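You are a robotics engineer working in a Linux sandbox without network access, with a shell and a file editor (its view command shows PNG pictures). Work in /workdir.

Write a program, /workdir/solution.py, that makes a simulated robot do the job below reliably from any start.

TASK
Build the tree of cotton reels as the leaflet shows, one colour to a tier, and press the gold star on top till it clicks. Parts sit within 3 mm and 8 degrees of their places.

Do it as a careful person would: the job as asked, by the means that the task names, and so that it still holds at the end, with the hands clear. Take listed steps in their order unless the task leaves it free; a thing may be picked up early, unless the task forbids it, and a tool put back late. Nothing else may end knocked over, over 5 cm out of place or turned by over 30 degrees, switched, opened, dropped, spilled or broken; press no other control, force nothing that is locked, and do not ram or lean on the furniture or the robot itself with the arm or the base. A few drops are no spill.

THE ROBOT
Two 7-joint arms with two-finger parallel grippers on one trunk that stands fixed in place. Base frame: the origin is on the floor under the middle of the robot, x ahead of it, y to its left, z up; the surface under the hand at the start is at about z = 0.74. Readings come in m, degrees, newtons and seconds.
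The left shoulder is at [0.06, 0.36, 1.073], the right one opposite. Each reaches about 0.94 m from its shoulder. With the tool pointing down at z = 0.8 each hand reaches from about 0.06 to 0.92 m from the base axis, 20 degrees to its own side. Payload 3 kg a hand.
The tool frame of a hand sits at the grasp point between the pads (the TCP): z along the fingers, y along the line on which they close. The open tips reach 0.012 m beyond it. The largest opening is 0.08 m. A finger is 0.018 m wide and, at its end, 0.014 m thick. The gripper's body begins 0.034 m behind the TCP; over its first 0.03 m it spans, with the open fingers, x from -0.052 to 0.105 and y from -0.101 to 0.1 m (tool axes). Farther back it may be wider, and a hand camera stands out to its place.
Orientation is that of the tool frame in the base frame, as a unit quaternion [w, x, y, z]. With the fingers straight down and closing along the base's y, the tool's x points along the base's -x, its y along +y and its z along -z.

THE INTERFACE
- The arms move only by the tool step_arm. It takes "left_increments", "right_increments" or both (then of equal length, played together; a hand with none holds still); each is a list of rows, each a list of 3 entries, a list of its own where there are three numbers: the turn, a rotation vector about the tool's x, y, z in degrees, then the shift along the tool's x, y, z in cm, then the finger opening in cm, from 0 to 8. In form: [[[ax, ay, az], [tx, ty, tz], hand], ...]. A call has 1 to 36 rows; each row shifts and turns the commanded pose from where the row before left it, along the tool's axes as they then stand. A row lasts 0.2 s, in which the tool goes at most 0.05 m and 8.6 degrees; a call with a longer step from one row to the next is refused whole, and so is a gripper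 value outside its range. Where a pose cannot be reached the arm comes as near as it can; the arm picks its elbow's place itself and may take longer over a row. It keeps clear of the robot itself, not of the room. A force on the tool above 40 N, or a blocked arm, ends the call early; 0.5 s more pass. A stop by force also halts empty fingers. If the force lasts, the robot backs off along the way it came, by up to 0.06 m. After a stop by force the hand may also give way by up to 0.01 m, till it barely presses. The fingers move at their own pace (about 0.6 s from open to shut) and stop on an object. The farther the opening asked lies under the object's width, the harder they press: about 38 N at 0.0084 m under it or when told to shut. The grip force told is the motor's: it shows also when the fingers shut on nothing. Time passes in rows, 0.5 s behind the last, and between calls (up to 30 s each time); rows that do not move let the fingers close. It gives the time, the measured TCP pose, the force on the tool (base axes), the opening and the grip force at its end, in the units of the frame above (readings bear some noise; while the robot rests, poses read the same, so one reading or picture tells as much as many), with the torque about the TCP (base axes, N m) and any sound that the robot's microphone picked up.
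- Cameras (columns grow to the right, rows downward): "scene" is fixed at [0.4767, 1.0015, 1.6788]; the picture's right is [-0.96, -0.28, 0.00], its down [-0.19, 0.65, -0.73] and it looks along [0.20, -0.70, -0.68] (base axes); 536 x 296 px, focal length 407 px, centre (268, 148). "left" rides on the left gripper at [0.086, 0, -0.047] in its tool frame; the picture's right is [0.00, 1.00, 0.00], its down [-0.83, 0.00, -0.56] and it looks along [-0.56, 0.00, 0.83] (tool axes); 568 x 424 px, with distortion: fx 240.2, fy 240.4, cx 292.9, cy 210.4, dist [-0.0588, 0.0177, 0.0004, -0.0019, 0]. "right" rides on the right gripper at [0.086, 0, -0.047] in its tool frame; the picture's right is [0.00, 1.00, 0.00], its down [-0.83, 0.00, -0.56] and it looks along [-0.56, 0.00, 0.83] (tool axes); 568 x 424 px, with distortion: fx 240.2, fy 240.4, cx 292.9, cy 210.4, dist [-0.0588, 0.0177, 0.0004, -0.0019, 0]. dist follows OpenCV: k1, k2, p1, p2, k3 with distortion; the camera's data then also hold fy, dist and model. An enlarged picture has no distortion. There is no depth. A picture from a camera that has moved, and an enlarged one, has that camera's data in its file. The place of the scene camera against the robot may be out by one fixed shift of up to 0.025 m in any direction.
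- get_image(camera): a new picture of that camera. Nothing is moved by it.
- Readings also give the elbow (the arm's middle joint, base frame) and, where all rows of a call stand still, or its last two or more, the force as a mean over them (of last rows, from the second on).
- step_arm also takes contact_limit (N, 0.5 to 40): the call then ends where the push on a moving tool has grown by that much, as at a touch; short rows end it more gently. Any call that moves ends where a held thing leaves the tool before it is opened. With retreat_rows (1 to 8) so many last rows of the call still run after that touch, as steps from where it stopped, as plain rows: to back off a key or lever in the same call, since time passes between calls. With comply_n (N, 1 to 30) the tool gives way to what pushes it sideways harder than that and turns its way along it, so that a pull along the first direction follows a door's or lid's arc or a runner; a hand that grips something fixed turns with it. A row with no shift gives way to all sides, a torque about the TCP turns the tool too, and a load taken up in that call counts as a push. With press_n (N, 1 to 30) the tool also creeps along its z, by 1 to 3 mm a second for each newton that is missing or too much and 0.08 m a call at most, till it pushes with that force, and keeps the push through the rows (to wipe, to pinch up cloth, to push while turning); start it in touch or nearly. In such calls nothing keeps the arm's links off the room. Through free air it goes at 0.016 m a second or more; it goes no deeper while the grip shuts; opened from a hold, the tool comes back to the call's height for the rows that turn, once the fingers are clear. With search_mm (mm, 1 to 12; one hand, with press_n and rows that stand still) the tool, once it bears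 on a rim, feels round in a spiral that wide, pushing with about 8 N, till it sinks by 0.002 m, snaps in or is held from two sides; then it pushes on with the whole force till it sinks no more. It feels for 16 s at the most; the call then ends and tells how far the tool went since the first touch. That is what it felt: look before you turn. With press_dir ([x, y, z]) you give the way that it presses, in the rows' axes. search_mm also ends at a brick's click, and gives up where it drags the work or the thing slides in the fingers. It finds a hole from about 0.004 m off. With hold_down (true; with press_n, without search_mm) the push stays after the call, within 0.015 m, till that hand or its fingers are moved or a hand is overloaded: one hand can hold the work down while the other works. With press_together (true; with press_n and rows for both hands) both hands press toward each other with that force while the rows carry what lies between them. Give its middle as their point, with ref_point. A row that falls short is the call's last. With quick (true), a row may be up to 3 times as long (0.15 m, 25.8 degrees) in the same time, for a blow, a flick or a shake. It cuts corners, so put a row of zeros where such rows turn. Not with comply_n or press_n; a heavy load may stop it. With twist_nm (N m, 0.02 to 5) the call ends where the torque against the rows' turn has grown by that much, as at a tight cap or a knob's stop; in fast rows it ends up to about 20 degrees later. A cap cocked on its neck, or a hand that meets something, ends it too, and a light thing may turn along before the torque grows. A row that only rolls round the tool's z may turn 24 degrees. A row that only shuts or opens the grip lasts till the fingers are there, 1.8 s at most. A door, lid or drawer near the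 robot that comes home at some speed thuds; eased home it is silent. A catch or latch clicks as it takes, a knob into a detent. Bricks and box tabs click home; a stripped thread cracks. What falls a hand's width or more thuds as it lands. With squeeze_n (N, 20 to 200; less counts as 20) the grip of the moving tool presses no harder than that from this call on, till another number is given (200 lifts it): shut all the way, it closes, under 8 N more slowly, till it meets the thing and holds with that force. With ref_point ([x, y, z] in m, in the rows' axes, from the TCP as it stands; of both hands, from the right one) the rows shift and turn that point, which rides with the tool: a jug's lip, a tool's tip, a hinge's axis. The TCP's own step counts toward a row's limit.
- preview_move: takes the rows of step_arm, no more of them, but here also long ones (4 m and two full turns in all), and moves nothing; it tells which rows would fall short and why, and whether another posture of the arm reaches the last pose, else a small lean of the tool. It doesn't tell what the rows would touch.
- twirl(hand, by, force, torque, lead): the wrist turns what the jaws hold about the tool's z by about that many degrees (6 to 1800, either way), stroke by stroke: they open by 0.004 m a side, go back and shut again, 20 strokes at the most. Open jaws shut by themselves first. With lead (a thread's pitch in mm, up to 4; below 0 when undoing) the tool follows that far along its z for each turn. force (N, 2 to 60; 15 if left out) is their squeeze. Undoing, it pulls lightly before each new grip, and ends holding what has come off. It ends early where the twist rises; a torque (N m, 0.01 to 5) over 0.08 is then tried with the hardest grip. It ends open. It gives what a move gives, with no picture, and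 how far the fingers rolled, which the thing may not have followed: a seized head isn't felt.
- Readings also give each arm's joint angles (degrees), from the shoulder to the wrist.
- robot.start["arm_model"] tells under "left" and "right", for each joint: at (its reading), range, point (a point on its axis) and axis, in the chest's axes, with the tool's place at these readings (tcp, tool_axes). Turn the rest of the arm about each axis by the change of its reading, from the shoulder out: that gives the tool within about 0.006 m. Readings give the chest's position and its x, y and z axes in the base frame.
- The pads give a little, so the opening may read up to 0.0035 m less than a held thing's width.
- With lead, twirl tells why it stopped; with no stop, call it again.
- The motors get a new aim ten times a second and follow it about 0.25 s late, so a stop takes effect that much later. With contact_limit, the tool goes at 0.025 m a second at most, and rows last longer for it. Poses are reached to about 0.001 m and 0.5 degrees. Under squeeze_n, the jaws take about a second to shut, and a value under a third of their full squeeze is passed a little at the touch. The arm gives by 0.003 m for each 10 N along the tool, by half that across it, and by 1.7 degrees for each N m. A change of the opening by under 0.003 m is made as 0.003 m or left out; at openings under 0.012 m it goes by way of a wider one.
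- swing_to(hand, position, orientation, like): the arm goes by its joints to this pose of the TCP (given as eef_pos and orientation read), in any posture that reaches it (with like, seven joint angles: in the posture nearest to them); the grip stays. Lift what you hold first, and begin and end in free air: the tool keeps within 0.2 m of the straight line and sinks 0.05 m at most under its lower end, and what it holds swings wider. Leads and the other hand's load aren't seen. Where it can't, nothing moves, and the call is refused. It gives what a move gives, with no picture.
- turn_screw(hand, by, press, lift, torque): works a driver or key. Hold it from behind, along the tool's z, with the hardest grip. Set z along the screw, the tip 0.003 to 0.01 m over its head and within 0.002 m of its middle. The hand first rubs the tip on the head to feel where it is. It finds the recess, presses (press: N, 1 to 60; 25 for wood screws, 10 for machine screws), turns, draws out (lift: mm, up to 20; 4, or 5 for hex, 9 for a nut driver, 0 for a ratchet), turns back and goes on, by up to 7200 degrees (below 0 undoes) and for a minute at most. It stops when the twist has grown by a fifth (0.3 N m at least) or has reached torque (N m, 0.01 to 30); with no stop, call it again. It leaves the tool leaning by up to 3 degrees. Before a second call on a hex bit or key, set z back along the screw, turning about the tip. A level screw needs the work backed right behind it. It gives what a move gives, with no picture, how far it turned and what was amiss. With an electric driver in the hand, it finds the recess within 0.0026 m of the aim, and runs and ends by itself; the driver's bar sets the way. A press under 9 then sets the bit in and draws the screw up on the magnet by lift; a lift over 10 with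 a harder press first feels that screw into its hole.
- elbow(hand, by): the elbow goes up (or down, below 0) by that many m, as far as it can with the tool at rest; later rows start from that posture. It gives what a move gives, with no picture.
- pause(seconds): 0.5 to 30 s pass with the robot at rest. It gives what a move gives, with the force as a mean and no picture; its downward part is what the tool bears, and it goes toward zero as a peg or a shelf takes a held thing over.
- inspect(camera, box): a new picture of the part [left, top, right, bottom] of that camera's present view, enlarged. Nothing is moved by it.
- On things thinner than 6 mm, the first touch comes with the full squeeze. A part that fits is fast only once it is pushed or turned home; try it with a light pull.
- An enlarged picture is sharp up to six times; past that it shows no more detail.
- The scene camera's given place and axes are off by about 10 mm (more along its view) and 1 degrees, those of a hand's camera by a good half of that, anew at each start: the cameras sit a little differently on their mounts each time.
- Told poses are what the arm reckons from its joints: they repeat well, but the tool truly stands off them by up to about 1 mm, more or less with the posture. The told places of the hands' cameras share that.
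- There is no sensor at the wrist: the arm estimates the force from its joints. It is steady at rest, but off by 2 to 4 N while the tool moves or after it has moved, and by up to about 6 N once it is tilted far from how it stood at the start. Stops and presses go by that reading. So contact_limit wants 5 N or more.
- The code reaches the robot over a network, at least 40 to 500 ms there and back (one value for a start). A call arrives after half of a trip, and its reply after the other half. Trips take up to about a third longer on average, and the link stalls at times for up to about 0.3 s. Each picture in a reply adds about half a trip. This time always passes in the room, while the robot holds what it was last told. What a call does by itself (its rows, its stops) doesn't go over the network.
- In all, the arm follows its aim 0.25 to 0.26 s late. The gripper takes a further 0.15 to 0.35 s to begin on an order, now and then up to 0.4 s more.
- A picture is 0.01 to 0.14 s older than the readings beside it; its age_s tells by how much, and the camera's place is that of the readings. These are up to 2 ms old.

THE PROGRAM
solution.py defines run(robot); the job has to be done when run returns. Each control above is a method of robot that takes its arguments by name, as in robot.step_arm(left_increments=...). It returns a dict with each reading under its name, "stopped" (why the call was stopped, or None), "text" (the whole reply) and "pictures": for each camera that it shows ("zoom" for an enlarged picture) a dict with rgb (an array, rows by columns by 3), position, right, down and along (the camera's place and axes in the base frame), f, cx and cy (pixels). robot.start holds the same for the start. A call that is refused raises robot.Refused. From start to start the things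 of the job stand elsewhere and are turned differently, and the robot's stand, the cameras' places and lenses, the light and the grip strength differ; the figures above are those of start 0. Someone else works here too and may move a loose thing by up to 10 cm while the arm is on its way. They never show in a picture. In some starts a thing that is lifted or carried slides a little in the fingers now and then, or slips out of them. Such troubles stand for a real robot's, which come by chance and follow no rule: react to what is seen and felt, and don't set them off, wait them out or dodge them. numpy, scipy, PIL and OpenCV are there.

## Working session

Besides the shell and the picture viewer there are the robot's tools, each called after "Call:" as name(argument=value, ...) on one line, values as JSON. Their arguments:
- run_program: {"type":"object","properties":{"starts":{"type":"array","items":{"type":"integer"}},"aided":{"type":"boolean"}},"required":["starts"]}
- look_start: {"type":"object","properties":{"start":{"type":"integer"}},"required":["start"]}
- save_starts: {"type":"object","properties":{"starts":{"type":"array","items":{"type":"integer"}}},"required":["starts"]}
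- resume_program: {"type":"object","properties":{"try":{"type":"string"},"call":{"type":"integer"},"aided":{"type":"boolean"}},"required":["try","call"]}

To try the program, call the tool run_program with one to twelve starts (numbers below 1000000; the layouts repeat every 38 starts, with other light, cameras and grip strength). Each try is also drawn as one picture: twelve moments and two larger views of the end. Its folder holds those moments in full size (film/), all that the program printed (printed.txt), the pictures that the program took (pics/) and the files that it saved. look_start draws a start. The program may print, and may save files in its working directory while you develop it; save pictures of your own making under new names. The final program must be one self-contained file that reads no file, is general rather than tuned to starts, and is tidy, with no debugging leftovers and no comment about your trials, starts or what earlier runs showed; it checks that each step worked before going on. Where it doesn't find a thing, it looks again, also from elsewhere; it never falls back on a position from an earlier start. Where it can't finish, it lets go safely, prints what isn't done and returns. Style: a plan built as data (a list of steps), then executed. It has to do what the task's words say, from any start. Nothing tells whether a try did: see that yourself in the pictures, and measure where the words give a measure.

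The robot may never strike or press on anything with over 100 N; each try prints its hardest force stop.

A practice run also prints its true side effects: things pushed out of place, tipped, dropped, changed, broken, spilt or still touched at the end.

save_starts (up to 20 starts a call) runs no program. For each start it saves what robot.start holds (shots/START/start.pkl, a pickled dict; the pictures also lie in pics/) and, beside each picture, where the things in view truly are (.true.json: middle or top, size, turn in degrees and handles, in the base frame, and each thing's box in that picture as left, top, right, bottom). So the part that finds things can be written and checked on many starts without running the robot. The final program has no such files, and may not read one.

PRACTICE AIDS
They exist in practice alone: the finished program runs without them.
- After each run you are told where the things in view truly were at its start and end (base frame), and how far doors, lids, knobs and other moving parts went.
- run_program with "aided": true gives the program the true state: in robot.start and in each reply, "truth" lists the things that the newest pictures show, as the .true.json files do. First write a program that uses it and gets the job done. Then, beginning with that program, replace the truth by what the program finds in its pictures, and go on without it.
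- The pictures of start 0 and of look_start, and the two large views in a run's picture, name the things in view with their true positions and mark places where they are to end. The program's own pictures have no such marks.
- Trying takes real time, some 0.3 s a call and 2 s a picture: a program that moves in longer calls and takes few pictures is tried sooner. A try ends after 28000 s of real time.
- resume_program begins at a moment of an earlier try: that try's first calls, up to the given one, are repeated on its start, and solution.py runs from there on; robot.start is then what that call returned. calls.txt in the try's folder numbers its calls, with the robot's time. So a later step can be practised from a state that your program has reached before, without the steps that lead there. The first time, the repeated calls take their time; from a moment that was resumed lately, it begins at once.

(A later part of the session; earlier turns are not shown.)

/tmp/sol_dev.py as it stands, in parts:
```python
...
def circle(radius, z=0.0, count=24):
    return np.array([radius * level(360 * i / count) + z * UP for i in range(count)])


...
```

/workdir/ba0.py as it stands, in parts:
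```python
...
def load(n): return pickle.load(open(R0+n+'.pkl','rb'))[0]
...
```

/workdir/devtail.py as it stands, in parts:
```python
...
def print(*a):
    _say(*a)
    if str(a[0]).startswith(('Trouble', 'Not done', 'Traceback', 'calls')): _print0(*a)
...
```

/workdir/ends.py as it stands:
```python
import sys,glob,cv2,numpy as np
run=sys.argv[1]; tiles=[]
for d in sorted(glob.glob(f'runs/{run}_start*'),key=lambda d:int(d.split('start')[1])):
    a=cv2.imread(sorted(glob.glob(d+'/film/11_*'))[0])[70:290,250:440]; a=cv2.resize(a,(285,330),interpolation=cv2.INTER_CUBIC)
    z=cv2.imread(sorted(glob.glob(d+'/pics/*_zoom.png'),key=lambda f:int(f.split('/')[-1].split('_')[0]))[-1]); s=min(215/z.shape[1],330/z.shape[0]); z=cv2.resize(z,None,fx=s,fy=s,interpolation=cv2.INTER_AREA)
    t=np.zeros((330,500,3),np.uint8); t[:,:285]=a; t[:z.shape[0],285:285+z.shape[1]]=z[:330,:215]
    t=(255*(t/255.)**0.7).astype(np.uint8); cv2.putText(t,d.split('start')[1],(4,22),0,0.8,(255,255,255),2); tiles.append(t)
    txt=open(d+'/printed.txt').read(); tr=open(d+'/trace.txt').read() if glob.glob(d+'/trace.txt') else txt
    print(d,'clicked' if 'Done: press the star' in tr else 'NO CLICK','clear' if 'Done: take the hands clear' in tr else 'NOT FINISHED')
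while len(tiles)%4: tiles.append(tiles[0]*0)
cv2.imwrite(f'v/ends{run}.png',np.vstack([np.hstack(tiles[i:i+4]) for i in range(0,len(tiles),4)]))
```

```bash
cd /workdir && python ends.py 024; ls runs/024_start84/film; cat runs/024_start84/printed.txt | head -40; grep -n "draw_base_back" -A32 src/80_job.py | sed -n 1,110p
```

```text
runs/024_start74 clicked clear
runs/024_start75 clicked clear
runs/024_start76 clicked clear
runs/024_start77 clicked clear
runs/024_start78 clicked clear
runs/024_start79 clicked clear
runs/024_start80 clicked clear
runs/024_start81 clicked clear
runs/024_start82 clicked clear
runs/024_start83 clicked clear
runs/024_start84 clicked clear
runs/024_start85 clicked clear
00_0s.png
01_38s.png
02_88s.png
03_123s.png
04_201s.png
05_287s.png
06_449s.png
07_621s.png
08_769s.png
09_901s.png
10_1109s.png
11_1248s.png
Done: find the base
Done: find the parts
Done: put green reel 1 on the base
Done: put green reel 2 on the base
Done: put green reel 3 on the base
Done: put green reel 4 on the base
Done: put green reel 5 on the base
Done: put green reel 6 on the base
Done: put green reel 7 on the base
Done: see that the base has all its reels
Done: put the large tier on the post of the base
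Done: line the large tier up with the base
Done: put red reel 1 on the large tier
Done: put red reel 2 on the large tier
Done: put red reel 3 on the large tier
Trouble: the red reel has slipped out of the fingers
Trouble: the red reel has slipped out of the fingers
Done: put red reel 4 on the large tier
Done: put red reel 5 on the large tier
Done: see that the large tier has all its reels
Done: put the small tier on the post of the large tier
Done: line the small tier up with the base
Done: put white reel 1 on the small tier
Done: put white reel 2 on the small tier
Done: put white reel 3 on the small tier
Done: see that the small tier has all its reels
Done: put the star on the post of the small tier
Done: press the star till it clicks
Done: take the hands clear
232:            self.draw_base_back(hand)
233-        goal, now = self.socket_goal(disc, socket).pose, hand.pose @ hand.held.pose
234-        part = Part(shape, upright(*goal.p[:2], max(goal.p[2], now.p[2]), now.yaw))
235-        self.let_go(hand, part)
236-        seen = scene.look_at(hand, part)
237-        scene.loose.remove(part)
238-        if seen.score < GOOD_FIT or apart(seen.pose.p, goal.p) > 0.008 or abs(seen.pose.p[2] - part.pose.p[2]) > 0.004:
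239-            raise Trouble(f"the {shape.name} has not stayed in its place")
240-        scene.tree.append(Part(shape, upright(*goal.p, seen.pose.yaw)))
241-
242-    def slip_over(self, hand, disc, socket, feel):
243-        """Lowers the held part over its peg or post. Tells whether it went down; if not, it is lifted again.
244-
245-        A reel is left a hair above the deck, as a push on it would shift the light base.
246-        """
247-        entry, beyond = (SPIGOT_HEIGHT, 0.006) if socket == POST else (PEG_HEIGHT, -0.001)
248-        place = self.take_aim(hand, disc, socket)
249-        over = self.scene.above(hand, place)
250-
251-        def short():
252-            return hand.pose.p[2] - place.p[2]
253-
254-        self.scene.travel(hand, over)
255-        hand.heard = ""
256-        if not hand.lower(over.p[2] - place.p[2] - entry - 0.004, BUMP):
257-            hand.trim(place, 0.00035)
258-            hand.lower(short() + beyond, TOUCH, shift=0.003)
259-            if feel and abs(short() - entry) < 0.003:
260-                hand.feel_for_hole()
261-            if hand.held.shape is STAR and short() < entry - 0.003:
262-                if not self.listen(hand):
263-                    hand.lower(short() + 0.008, FIRM_IN_FINGERS, shift=0.002)
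264-                    self.listen(hand)
--
273:    def draw_base_back(self, hand):
274-        """The light base creeps a little as reels go on. The tier held on its post draws it back."""
275-        base = self.scene.tree[0]
276-        back = self.scene.home - base.pose.p
277-        if 0.001 < np.linalg.norm(back) < 0.008:
278-            hand.ease()
279-            hand.move(hand.aim.shifted(back), shift=0.002)
280-            self.scene.move_disc(base, base.pose.shifted(back))
281-
282-    def listen(self, hand):
283-        self.clicked |= "snap" in hand.heard or "click" in hand.heard
284-        return self.clicked
285-
286-    def set_down(self, hand, goal):
287-        """Puts the held part on a free spot of the table."""
288-        scene = self.scene
289-        scene.travel(hand, scene.above(hand, self.placing(hand, goal)))
290-        scene.check_grip(hand)
291-        place = self.placing(hand, goal)
292-        scene.travel(hand, scene.above(hand, place))
293-        if not hand.lower(hand.aim.p[2] - place.p[2] - 0.006, BUMP):
294-            hand.lower(0.014, TOUCH, shift=0.003)
295-        if hand.pose.p[2] > place.p[2] + 0.005:
296-            scene.bare &= ~between(goal.pose.p + circle(hand.held.shape.radius))
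297-            raise Trouble("the spot is not free")
298-        self.let_go(hand, Part(hand.held.shape, goal.pose, fallen=goal.pose.lean > 45))
299-
300-    def let_go(self, hand, left=None):
301-        """Opens the fingers and lifts them clear. Left is the part as it then stands."""
302-        hand.ease()
303-        hand.held = None
304-        if left:
305-            self.scene.loose.append(left)
```

View /workdir/runs/024_start84/film.png

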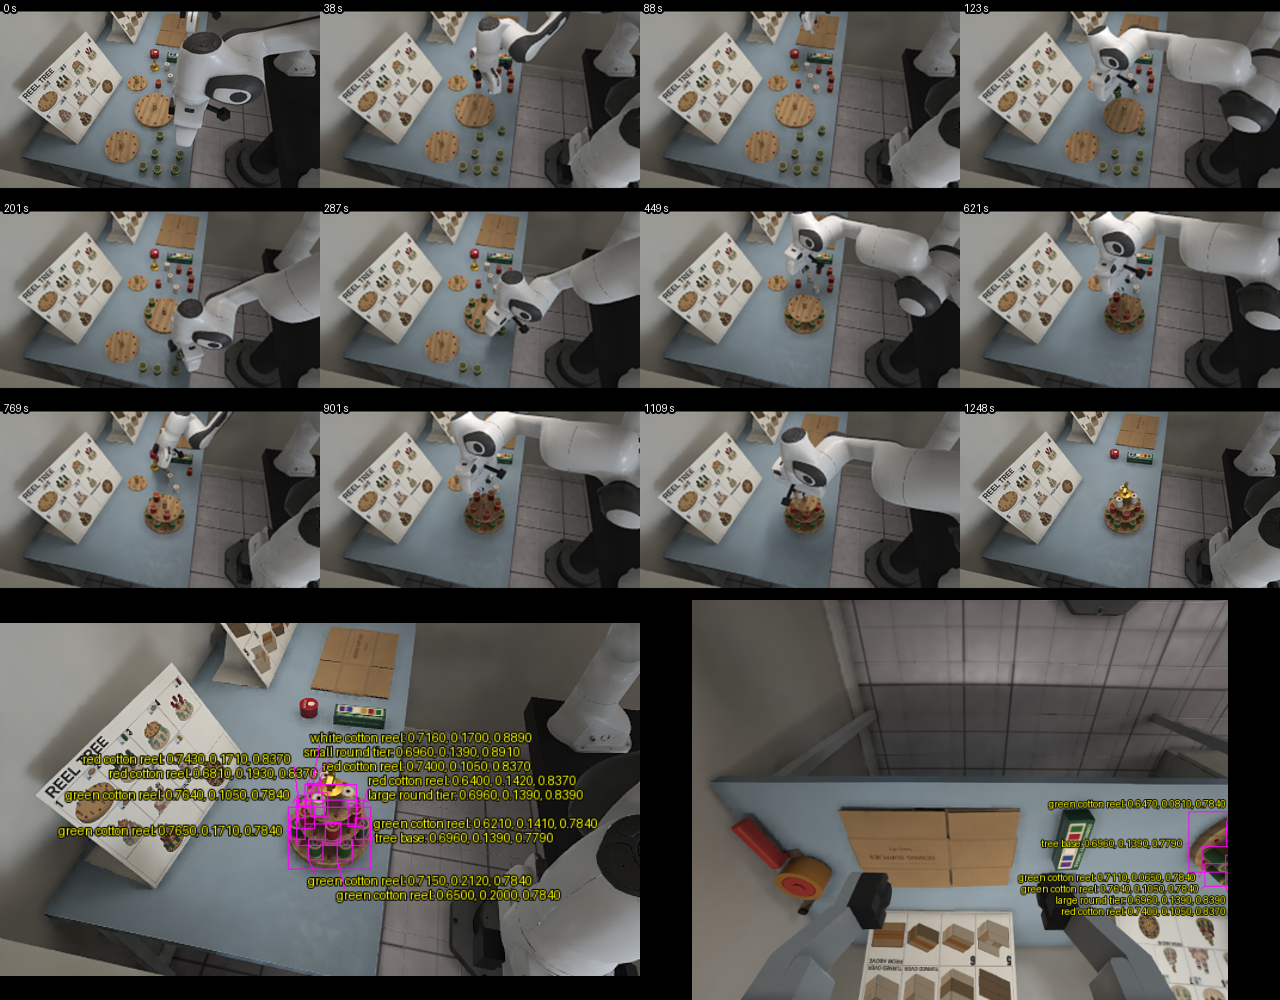

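```bash
cd /workdir && awk '$2>80 && $2<140' runs/024_start84/calls.txt; cat > t24.py <<'E'
import glob, json, cv2, numpy as np
d='runs/024_start84/'
ims=[]
for n in ('02_88s','03_123s'):
    im=cv2.imread(d+f'film/{n}.png'); im=cv2.resize(im,(960,530)); cv2.putText(im,n,(4,24),0,0.8,(255,255,255),2); ims.append(im)
top=np.hstack(ims)
fs=sorted(glob.glob(d+'pics/*.json'))
for f in fs[:60]:
    j=json.load(open(f)); print(f.split('/')[-1], np.round(j['position'],3), {k:j[k] for k in j if k in('clock','time','age_s')})
cv2.imwrite('v/s84a.png',top)
E
python t24.py
```

```text
42 81.6 s step_arm
43 82.9 s pause
44 83.1 s inspect
45 87.0 s step_arm
46 88.3 s pause
47 88.5 s inspect
48 93.3 s step_arm
49 94.4 s swing_to
50 97.7 s step_arm
51 99.0 s pause
52 99.2 s inspect
53 102.8 s step_arm
54 104.0 s pause
55 104.3 s inspect
56 106.0 s step_arm
57 109.1 s step_arm
58 111.2 s step_arm
59 112.4 s pause
60 112.7 s inspect
61 117.0 s step_arm
62 118.3 s pause
63 118.6 s inspect
64 120.2 s pause
65 120.5 s inspect
66 123.4 s step_arm
67 124.6 s pause
68 124.9 s inspect
69 127.7 s step_arm
70 128.9 s pause
71 129.2 s inspect
72 133.0 s step_arm
73 134.2 s pause
74 134.5 s inspect
75 136.1 s pause
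76 136.4 s inspect
77 138.1 s step_arm
000_left.json [0.514 0.341 1.099] {'age_s': 0.034}
000_right.json [ 0.552 -0.122  1.111] {'age_s': 0.029}
000_scene.json [0.63  0.678 1.579] {'age_s': 0.034}
006_zoom.json [0.667 0.28  1.031] {'age_s': 0.027}
010_zoom.json [0.659 0.146 0.998] {'age_s': 0.03}
014_zoom.json [0.627 0.066 0.98 ] {'age_s': 0.048}
017_zoom.json [0.558 0.182 0.925] {'age_s': 0.017}
021_zoom.json [0.683 0.229 0.98 ] {'age_s': 0.038}
028_zoom.json [0.632 0.04  0.968] {'age_s': 0.028}
032_zoom.json [ 0.72  -0.035  0.955] {'age_s': 0.043}
035_zoom.json [0.593 0.012 0.924] {'age_s': 0.038}
039_zoom.json [0.591 0.147 0.956] {'age_s': 0.033}
046_zoom.json [0.667 0.28  1.03 ] {'age_s': 0.023}
050_zoom.json [0.641 0.08  1.023] {'age_s': 0.046}
057_zoom.json [ 0.641 -0.08   1.022] {'age_s': 0.043}
061_zoom.json [ 0.666 -0.28   1.03 ] {'age_s': 0.019}
068_zoom.json [0.635 0.27  0.972] {'age_s': 0.03}
071_zoom.json [0.61  0.283 0.876] {'age_s': 0.026}
078_zoom.json [0.612 0.285 0.821] {'age_s': 0.038}
082_zoom.json [0.731 0.176 0.899] {'age_s': 0.019}
084_zoom.json [0.731 0.176 0.899] {'age_s': 0.035}
088_zoom.json [0.672 0.146 0.966] {'age_s': 0.037}
091_zoom.json [0.628 0.163 1.03 ] {'age_s': 0.025}
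095_zoom.json [0.684 0.192 0.899] {'age_s': 0.044}
097_zoom.json [0.684 0.192 0.899] {'age_s': 0.028}
108_zoom.json [0.684 0.192 0.883] {'age_s': 0.02}
111_zoom.json [0.64  0.346 0.972] {'age_s': 0.041}
115_zoom.json [0.698 0.431 0.875] {'age_s': 0.037}
121_zoom.json [0.698 0.43  0.819] {'age_s': 0.028}
124_zoom.json [0.705 0.165 0.896] {'age_s': 0.044}
126_zoom.json [0.705 0.165 0.896] {'age_s': 0.048}
140_zoom.json [0.704 0.166 0.884] {'age_s': 0.038}
143_zoom.json [0.536 0.334 0.972] {'age_s': 0.017}
147_zoom.json [0.521 0.288 0.876] {'age_s': 0.047}
153_zoom.json [0.52  0.289 0.82 ] {'age_s': 0.029}
157_zoom.json [0.629 0.086 0.898] {'age_s': 0.043}
159_zoom.json [0.629 0.086 0.898] {'age_s': 0.023}
172_zoom.json [0.629 0.087 0.884] {'age_s': 0.041}
175_zoom.json [0.547 0.391 0.973] {'age_s': 0.033}
179_zoom.json [0.519 0.396 0.876] {'age_s': 0.021}
184_zoom.json [0.52  0.395 0.819] {'age_s': 0.049}
188_zoom.json [0.63  0.213 0.898] {'age_s': 0.031}
190_zoom.json [0.63  0.213 0.898] {'age_s': 0.038}
203_zoom.json [0.629 0.215 0.884] {'age_s': 0.025}
206_zoom.json [0.546 0.23  0.973] {'age_s': 0.019}
209_zoom.json [0.53  0.258 0.877] {'age_s': 0.048}
216_zoom.json [0.532 0.261 0.819] {'age_s': 0.022}
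219_zoom.json [0.567 0.222 0.898] {'age_s': 0.031}
221_zoom.json [0.567 0.222 0.898] {'age_s': 0.021}
231_zoom.json [0.567 0.223 0.884] {'age_s': 0.02}
234_zoom.json [0.615 0.402 0.973] {'age_s': 0.041}
238_zoom.json [0.588 0.407 0.878] {'age_s': 0.026}
243_zoom.json [0.589 0.409 0.821] {'age_s': 0.048}
247_zoom.json [0.564 0.103 0.9  ] {'age_s': 0.033}
249_zoom.json [0.564 0.103 0.9  ] {'age_s': 0.033}
258_zoom.json [0.565 0.104 0.886] {'age_s': 0.046}
262_zoom.json [0.672 0.403 0.973] {'age_s': 0.031}
265_zoom.json [0.644 0.408 0.876] {'age_s': 0.042}
272_zoom.json [0.646 0.409 0.82 ] {'age_s': 0.023}
276_zoom.json [0.597 0.225 0.899] {'age_s': 0.047}
```

```bash
cd /workdir && cat > t24.py <<'E'
import glob, json, cv2, numpy as np
d='runs/024_start84/'
def ring(im,j,c,col):
    a=np.linspace(0,2*np.pi,90); P=np.c_[c[0]+0.1*np.cos(a),c[1]+0.1*np.sin(a),np.full(90,0.762)]
    R=np.array([j['right'],j['down'],j['along']]); l=(P-np.array(j['position']))@R.T
    l=l[l[:,2]>0.02]
    for u,v in zip(l[:,0]/l[:,2]*j['f']+j['cx'],l[:,1]/l[:,2]*j['f']+j['cy']):
        if abs(u)<5000 and abs(v)<5000: cv2.circle(im,(int(u),int(v)),3,col,-1)
out=[]
for n in ('046','050','057','061','068','071','078','082'):
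    j=json.load(open(d+f'pics/{n}_zoom.json')); im=cv2.imread(d+f'pics/{n}_zoom.png')
    ring(im,j,(0.747,0.12),(255,255,0)); ring(im,j,(0.697,0.139),(255,0,255))
    im=cv2.resize(im,(480,360)); cv2.putText(im,n,(4,24),0,0.8,(255,255,255),2); out.append(im)
top=np.hstack([cv2.resize(cv2.imread(d+f'film/{n}.png'),(960,530)) for n in ('02_88s','03_123s')])
cv2.imwrite('v/s84a.png',np.vstack([top,np.hstack(out[:4]),np.hstack(out[4:])]))
E
python t24.py
```

```text
(no output)
```

View /workdir/v/s84a.png

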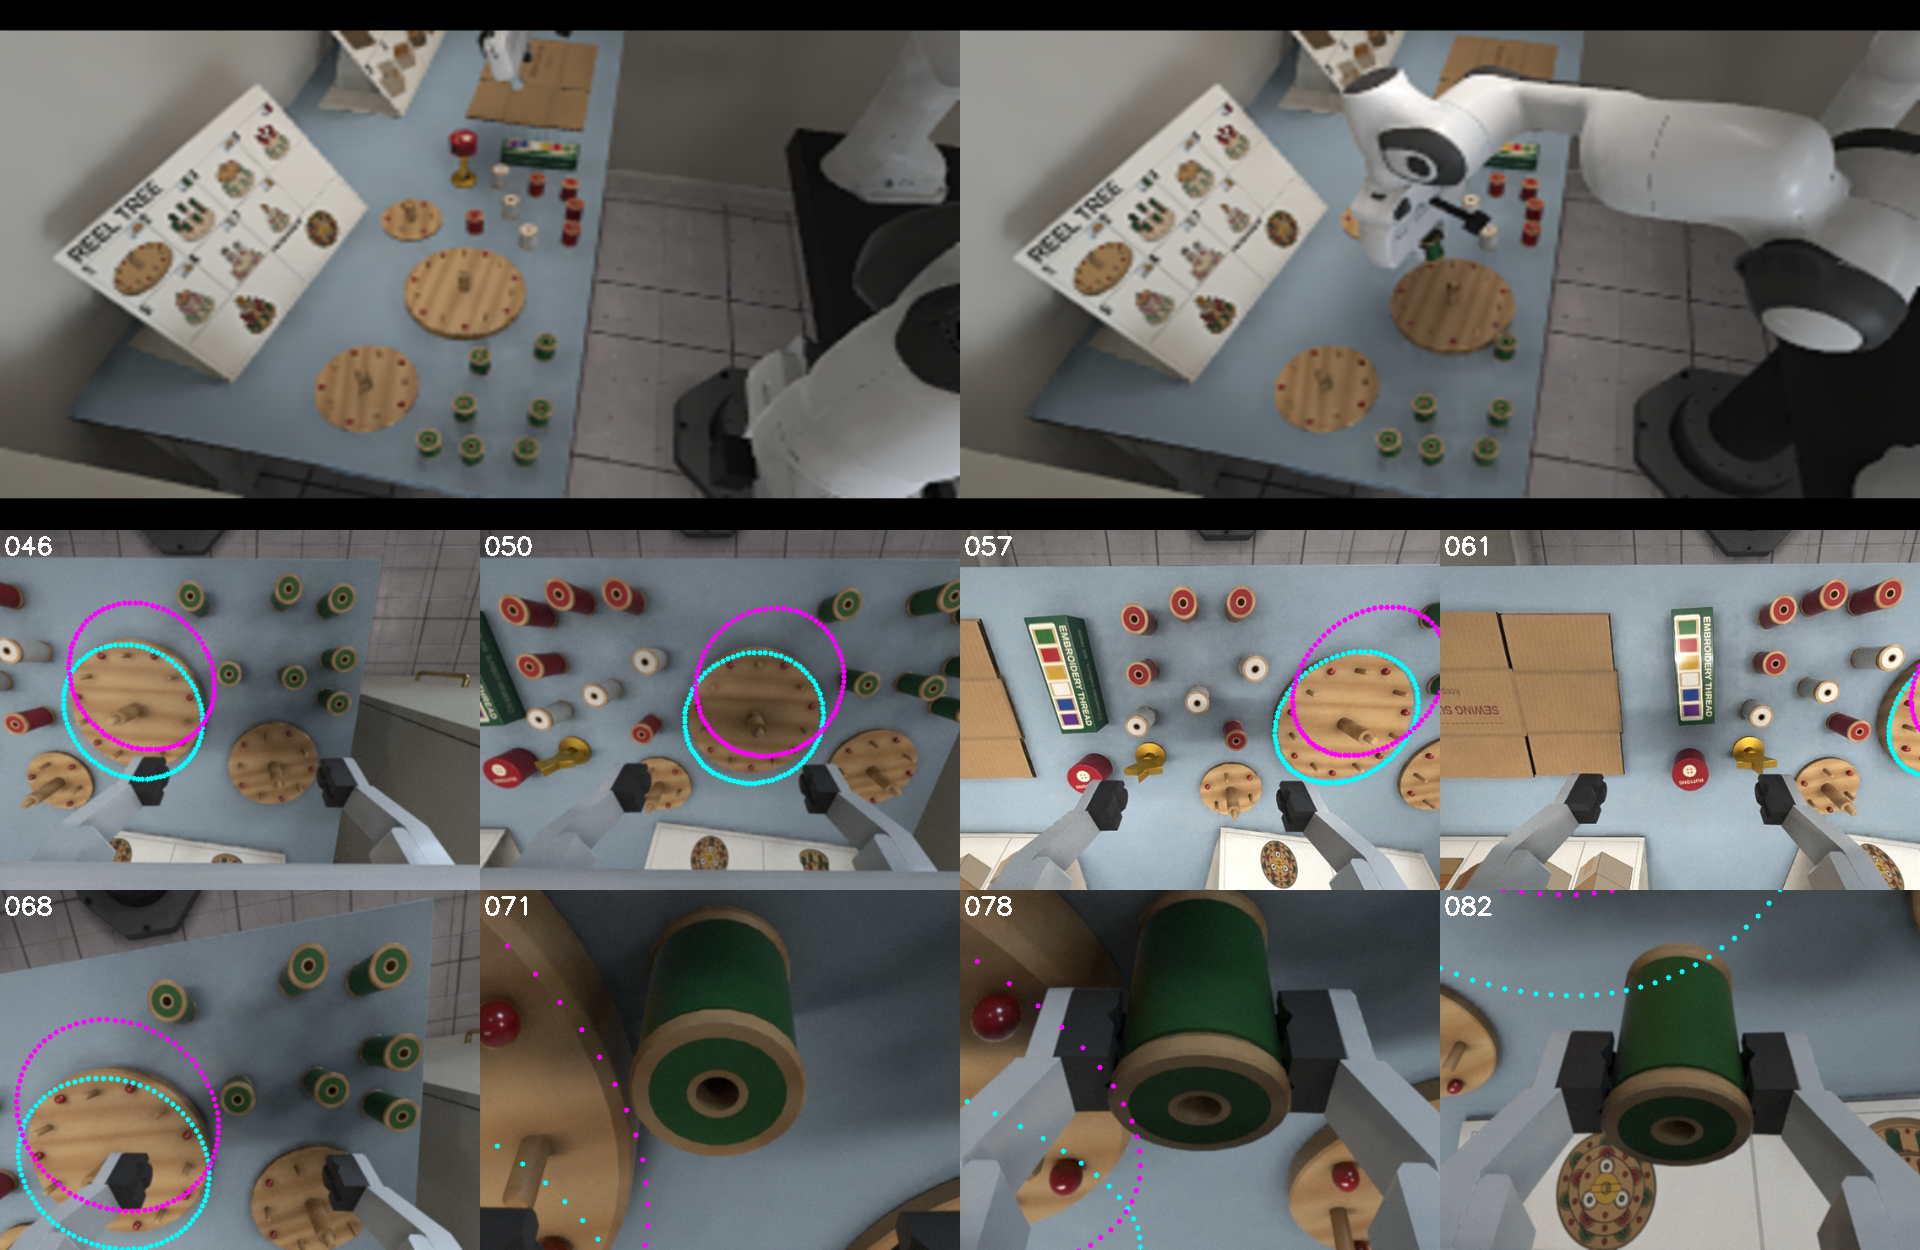

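```bash
cd /workdir && cat src/70_scene.py
```

```text
# ---------------------------------------------------------------------------------------------
# Keeping track of the table
# ---------------------------------------------------------------------------------------------

SWEEP = (0.28, 0.08, -0.08, -0.28)   # sideways places at which the table is looked over
SWEEP_AHEAD, SWEEP_DISTANCE, SWEEP_RADIUS = 0.74, 0.30, 0.30
LEEWAY = 0.115                       # how far a hand may stick out beyond the places of the parts
HELD_FAST = np.array([0.0003, 0.0003, 0.0003, 0.3, 0.3, 0.5])
HELD_LOOSELY = np.array([0.004, 0.0007, 0.004, 1.0, 8.0, 3.0])
BENEFIT_OF_DOUBT = 1.25              # how much better a slid part has to fit than one that is held fast
LONGEST_SLIDE = 0.03
SLIDES = (*product(np.linspace(0, LONGEST_SLIDE, 7), [0], [0]),                       # drop, roll and pitch
          *product((0, 0.004), (-4, 4), [0]), *product((0, 0.006, 0.013, 0.02), [0], (-12, 12, -25, 25)))
SIGHTS = ((0, 0), (0.04, 0), (0, 0.05), (0, -0.05), (0.08, 0),                        # ahead and aside
          (0, 0.1), (0, -0.1), (0.12, 0), (0.05, 0.13), (0.05, -0.13))

Look = namedtuple("Look", "view hiding hand centre radius")


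class Scene:
    """What is known of the table and the parts, and how the hands get about over them and look."""

    def __init__(self, robot):
        self.hands = [Hand(robot, name) for name in ("left", "right")]
        self.active = self.hands[1]
        self.table = 0.74
        self.bare = np.zeros(MAP_SIZE, bool)
        self.tree = []    # the base and all that has been seated, from the bottom up
        self.loose = []
        self.home = None  # where the base stood at first
        self.stood = []   # places where parts have been seen on the table: all between them is table

    def ground(self, without=None):
        allowed = distance_to(between(self.stood + [hand.rest.p for hand in self.hands] + [np.zeros(3)])) < LEEWAY
        return Ground(self.table, self.others(without), self.bare, allowed, 0.05 if self.missing() else 0.012)

    def others(self, part=None):
        return [other for other in self.tree + self.loose if other is not part]

    def seated(self, shape):
        return next(part for part in self.tree if part.shape is shape)

    def about(self, shape):
        return [part for part in self.loose if part.shape is shape]

    def due(self, shape):
        """How many parts of that shape should be lying about."""
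        placed = self.tree + [hand.held for hand in self.hands if hand.held]
        return KIT[shape] - sum(part.shape is shape for part in placed)

    def missing(self):
        return [shape for shape in KIT if len(self.about(shape)) < self.due(shape)]

    def free_spots(self, shape, near, ground):
        """Places on the bare table with room for a part of that shape, the roomy ones near that point first."""
        points = map_points(self.table)[::5, ::5]
        inland = distance_to(~between(self.stood))[::5, ::5] - max(0.0, shape.radius - REEL_RADIUS)
        room = (inland > 0) * distance_to(ground.covered | ground.clutter)[::5, ::5] - shape.radius
        rank = np.linalg.norm((points - near)[..., :2], axis=-1) - 3 * np.minimum(room, 0.04) - np.minimum(inland, 0.05)
        spots = []
        for point in points[room > 0.012][np.argsort(rank[room > 0.012])]:
            if all(apart(point, spot) > 0.04 for spot in spots):
                spots.append(point)
                yield upright(*point, self.tree[0].pose.yaw)

    # Getting about

    def nearer_hand(self, point):
        holders = [hand for hand in self.hands if hand.held]
        return min(holders or self.hands,
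                   key=lambda hand: apart(hand.shoulder, point) - (0.1 if hand is self.active else 0.0))

    def above(self, hand, stance):
        """The stance, raised until the hand and its load are clear of everything."""
        return stance.shifted(max(0.0, self.ground().lift(hand.outline(stance))) * UP)

    def travel(self, hand, goal):
        """Rises as far as needed, crosses over and comes down to the goal. The other hand makes way.

        A load rises on a slope and only as the way asks, so that it never hangs higher than it must.
        """
        if hand is not self.active:
            self.park()
            self.active = hand
        ground, way = self.ground(), [hand.aim, *hand.aim.steps_to(goal, 0.7 * CARRY_SHIFT if hand.held else ROW_SHIFT)]
        climbs = np.array([apart(stance.p, hand.aim.p) if hand.held else UNSEEN_HEIGHT for stance in way])
        needs = [stance.p[2] + ground.lift(hand.outline(stance), min(climb, UNSEEN_HEIGHT))
                 for stance, climb in zip(map(hand.drawn_in, way), climbs)]
        heights = [np.max(needs - np.maximum(0.0, climbs - climb)) for climb in climbs]
        hand.move(*(hand.drawn_in(stance.at_least(height)) for stance, height in zip(way, heights)), goal)

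    def park(self):
        self.travel(self.active, self.active.rest)
        self.active.unwind()

    def look(self, centre, radius, distance=0.24, swing=0.0, tilt=-20.0, hand=None):
        """Brings a hand's camera to face the centre and takes a picture of what lies round it."""
        hand = hand or self.nearer_hand(centre)
        self.travel(hand, hand.drawn_in(self.above(hand, hand.viewpoint(centre, distance, swing, tilt))))
        return Look(hand.look(centre + circle(radius + 0.03)), hand.in_the_way(), hand, centre, radius)

    def sweep(self, swing=0.0):
        """Looks that together cover the table in front of the robot."""
        for y in SWEEP:
            hand, centre = self.hands[0 if y > 0 else 1], np.array([SWEEP_AHEAD, y, self.table])
            yield self.look(centre, SWEEP_RADIUS, SWEEP_DISTANCE, swing - hand.heading(centre), hand=hand)

    # The base, and the cameras' true places

    def find_base(self):
        for look in chain(self.sweep(), self.sweep(40.0)):
            pose = find_base_roughly(look.view, look.centre, look.radius, look.hiding)
            if pose:
                self.tree = [Part(BASE, upright(*pose.p[:2], self.table, wrap(pose.yaw, BASE.period)))]
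                return
        raise Trouble("the base is nowhere to be seen")

    def calibrate(self, hand):
        """Learns the camera's true place and colour cast, and the table's height, from views of the base."""
        base, first, sightings = self.tree[0], hand is self.hands[0], []
        for swing, tilt in ((0, -20), (45, -5), (0, 15), (-45, -5)):
            look = self.look(base.pose.apply(BASE.deck * UP), 0.1, 0.25, swing, tilt, hand)
            pose = find_base_roughly(look.view, base.pose.p, 0.07, look.hiding)
            if pose:
                pose = pose @ upright(0, 0, 0, BASE.period * round((base.pose.yaw - pose.yaw) / BASE.period))
                sightings.append((look.view, fit(look.view, Part(BASE, pose), look.hiding, ROUGHLY)))
        if len(sightings) < 3 or any(seen.score < GOOD_FIT for _, seen in sightings):
            raise Trouble(f"the {hand.name} camera has lost sight of the base")
        mount, pose, miss = solve_mount(sightings, base.pose, 0.02 if first else 0.0005)
        if miss > 0.0007:
            raise Trouble(f"the {hand.name} camera's views of the base do not agree")
        view, seen = sightings[0]
        wood = sample(view.tint, view.project(seen.pose.apply(circle(0.05, BASE.deck, 90)))[None])
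        hand.mount, hand.cast = mount, hand.cast + np.median(wood[0], axis=0) - WOOD_TINT
        self.table = pose.p[2] if first else (self.table + pose.p[2]) / 2
        base.pose = upright(*pose.p[:2], self.table, pose.yaw)
        self.home = base.pose.p

    # The tree

    def follow_disc(self, view, hiding, disc):
        """Fits a disc of the tree in the view and moves the tree along. Tells whether it fitted."""
        seen = fit_on_ground(view, disc, self.others(disc) + hiding)
        if seen.score > GOOD_FIT:
            self.move_disc(disc, seen.pose)
        return seen.score > GOOD_FIT

    def move_disc(self, disc, pose):
        """The whole tree shifts with a disc, but only what rides on it turns with it."""
        centre, shift, turned = disc.pose.p, (pose.p - disc.pose.p) * [1, 1, 0], pose.yaw - disc.pose.yaw
        for number, part in enumerate(self.tree):
            by = turned if number >= self.tree.index(disc) else 0.0
            part.pose = upright(*(centre + shift + turn("z", by) @ (part.pose.p - centre)), part.pose.yaw + by)

    def locate_tree(self):
        """Looks down on the tree for the place and turn of each disc. Gives the look that showed them."""
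        discs = [part for part in self.tree if part.shape.pegs]
        top = discs[-1]
        for swing, distance, radius in ((0, 0.24, 0.1), (0, 0.30, 0.22), (45, 0.30, 0.22), (-45, 0.36, 0.22)):
            look = self.look(top.pose.p, radius, distance, swing)
            if not self.follow_disc(look.view, look.hiding, top):
                for found in likely_parts(look.view, [top.shape], top.pose.p, 0.15)[:1]:
                    turned = wrap(found.pose.yaw - top.pose.yaw, top.shape.period)
                    self.move_disc(discs[0], upright(*found.pose.p, discs[0].pose.yaw + turned))
            elif all([self.follow_disc(look.view, look.hiding, disc) for disc in discs]):
                return look
        raise Trouble("the tree cannot be made out")

    # Loose parts

    def take_stock(self, look):
        """Notes the loose parts and the bare table that a look shows."""
        view, hiding = look.view, self.tree + look.hiding
        shapes = [shape for shape in KIT if self.due(shape)]
        if not shapes:
            return
        fallen = [part for part in self.loose if part.fallen]
        found = find_standing(view, shapes, look.centre, look.radius, hiding + fallen)
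        for part in found:
            self.stood.append(part.middle)
            self.bare |= between(part.middle + circle(part.shape.radius + 0.008))
        earlier = [part for part in self.loose if not any(part.meets(other) for other in found)]
        for part in [part for part in earlier if apart(part.middle, look.centre) < look.radius]:
            if has_gone(view, part, hiding + found + [other for other in earlier if other is not part]):
                earlier.remove(part)
        self.loose = [part for part in found + earlier if part.shape in shapes]
        self.note_bare(look)

    def note_bare(self, look):
        """Marks where the look shows the colour that the table has round the base."""
        view, hand, points = look.view, look.hand, map_points(self.table)
        drawn = draw(view, self.others() + look.hiding, np.zeros(2, int), view.size)
        pixels = view.project(points)
        shown = sample(cv2.erode((drawn.owner < 0).astype(np.float32), np.ones((7, 7))), pixels) > 0.9
        tint = sample(cv2.GaussianBlur(view.tint, (0, 0), 1.5), pixels)
        ring = np.abs(np.linalg.norm(points - self.tree[0].pose.p, axis=-1) - BASE.radius - 0.03) < 0.015
        if hand.table_tint is None and np.sum(shown & ring) > 300:
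            hand.table_tint = np.median(tint[shown & ring], axis=0)
        if hand.table_tint is not None:
            self.bare[shown] = np.linalg.norm(tint[shown] - hand.table_tint, axis=-1) < 0.13

    def look_round(self, point, distance=0.24, swing=0.0):
        look = self.look(np.array([*point[:2], self.table]), 0.14, distance, swing)
        self.take_stock(look)
        return look

    def search(self, near):
        """Looks for missing parts, however they lie: round that point, on the tree, then all over the table."""

        def looks():
            for swing, point in product((0.0, 50.0), (near, self.tree[0].pose.p)):
                yield self.look_round(point, 0.30, swing)
            for look in chain(self.sweep(), self.sweep(40.0), self.sweep(-40.0)):
                self.take_stock(look)
                yield look

        heights = np.arange(0.0, self.tree[-1].pose.p[2] - self.table + POST_HEIGHT + 0.03, 0.02)
        for look in looks():
            for shape in self.missing():
                while shape in self.missing():
                    part = find_fallen(look.view, shape, look.centre, look.radius, heights, self.others() + look.hiding)
                    if not (part and self.confirm(part)):
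                        break
            if not self.missing():
                return

    def confirm(self, part):
        """Takes a fallen part for found if a closer look from another side shows it at the same place."""
        look = self.look(part.middle, part.shape.radius + 0.02, 0.22, -35.0)
        others, before = self.others() + look.hiding, part.middle
        seen = fit_on_ground(look.view, part, others)
        part.pose = seen.pose
        if not is_there(look.view, part, seen.score, others) or np.linalg.norm(part.middle - before) > 0.015:
            return False
        ray = look.view.pose.p - part.middle
        part.pose = part.pose.shifted(ray / ray[2] * max(0.0, self.table - part.corners[:, 2].min()))
        self.loose.append(part)
        self.stood.append(part.middle)
        return True

    def look_at(self, hand, part):
        """Fits a part in a picture that the hand takes from where it is."""
        view = hand.look(np.vstack([part.corners, part.middle + circle(part.shape.radius + 0.012)]))
        return fit_on_ground(view, part, self.others(part) + hand.in_the_way())

    # What a hand holds

    def check_grip(self, hand):
        """Looks whether the held part has slid in the fingers, and notes how it now sits."""
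        fingers, part = hand.in_the_way()
        view = hand.look(np.vstack([part.corners, part.corners - LONGEST_SLIDE * UP]))
        others, pivot = self.others() + [fingers], upright(*hand.pose.p, hand.aim.yaw)
        best = fit(view, part, others, HELD_FAST, 0.001, pivot)
        best = best._replace(score=best.score * BENEFIT_OF_DOUBT)
        for drop, roll, pitch in SLIDES:
            slid = replace(part, pose=pivot.nudged([0, 0, -drop, roll, pitch, 0]) @ pivot.inverse() @ part.pose)
            best = max(best, fit(view, slid, others, HELD_LOOSELY, 0.004, pivot), key=lambda each: each.score)
            if best.score > 0.7:
                break
        if best.score < GOOD_FIT:
            raise Trouble(f"the {part.shape.name} cannot be made out in the fingers")
        hand.held.pose = hand.pose.inverse() @ best.pose

    def sight(self, hand, place, disc):
        """A stance close above the place from which the camera sees the disc's beads past the hand's load."""
        beads = disc.pose.apply(np.array(disc.shape.beads))
        best, most = self.above(hand, place), -1
        for ahead, aside in SIGHTS:
            stance = self.above(hand, place.shifted(turn("z", place.yaw) @ [ahead, aside, 0]))
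            camera, parts = hand.camera(stance.pose), [disc, *self.tree, *hand.in_the_way(stance.pose)]
            pixels = np.round(camera.project(beads[camera.shows(beads, 15)])).astype(int)
            count = sum(np.all(draw(camera, parts, pixel - 2, pixel + 3).owner == 0)
                        and draw(camera, parts, pixel, pixel + 1).colour[0, 0] == RED for pixel in pixels)
            if hand.reaches(stance) and count > most:
                best, most = stance, count
            if most >= min(3, len(beads) - 1):
                break
        return best
```

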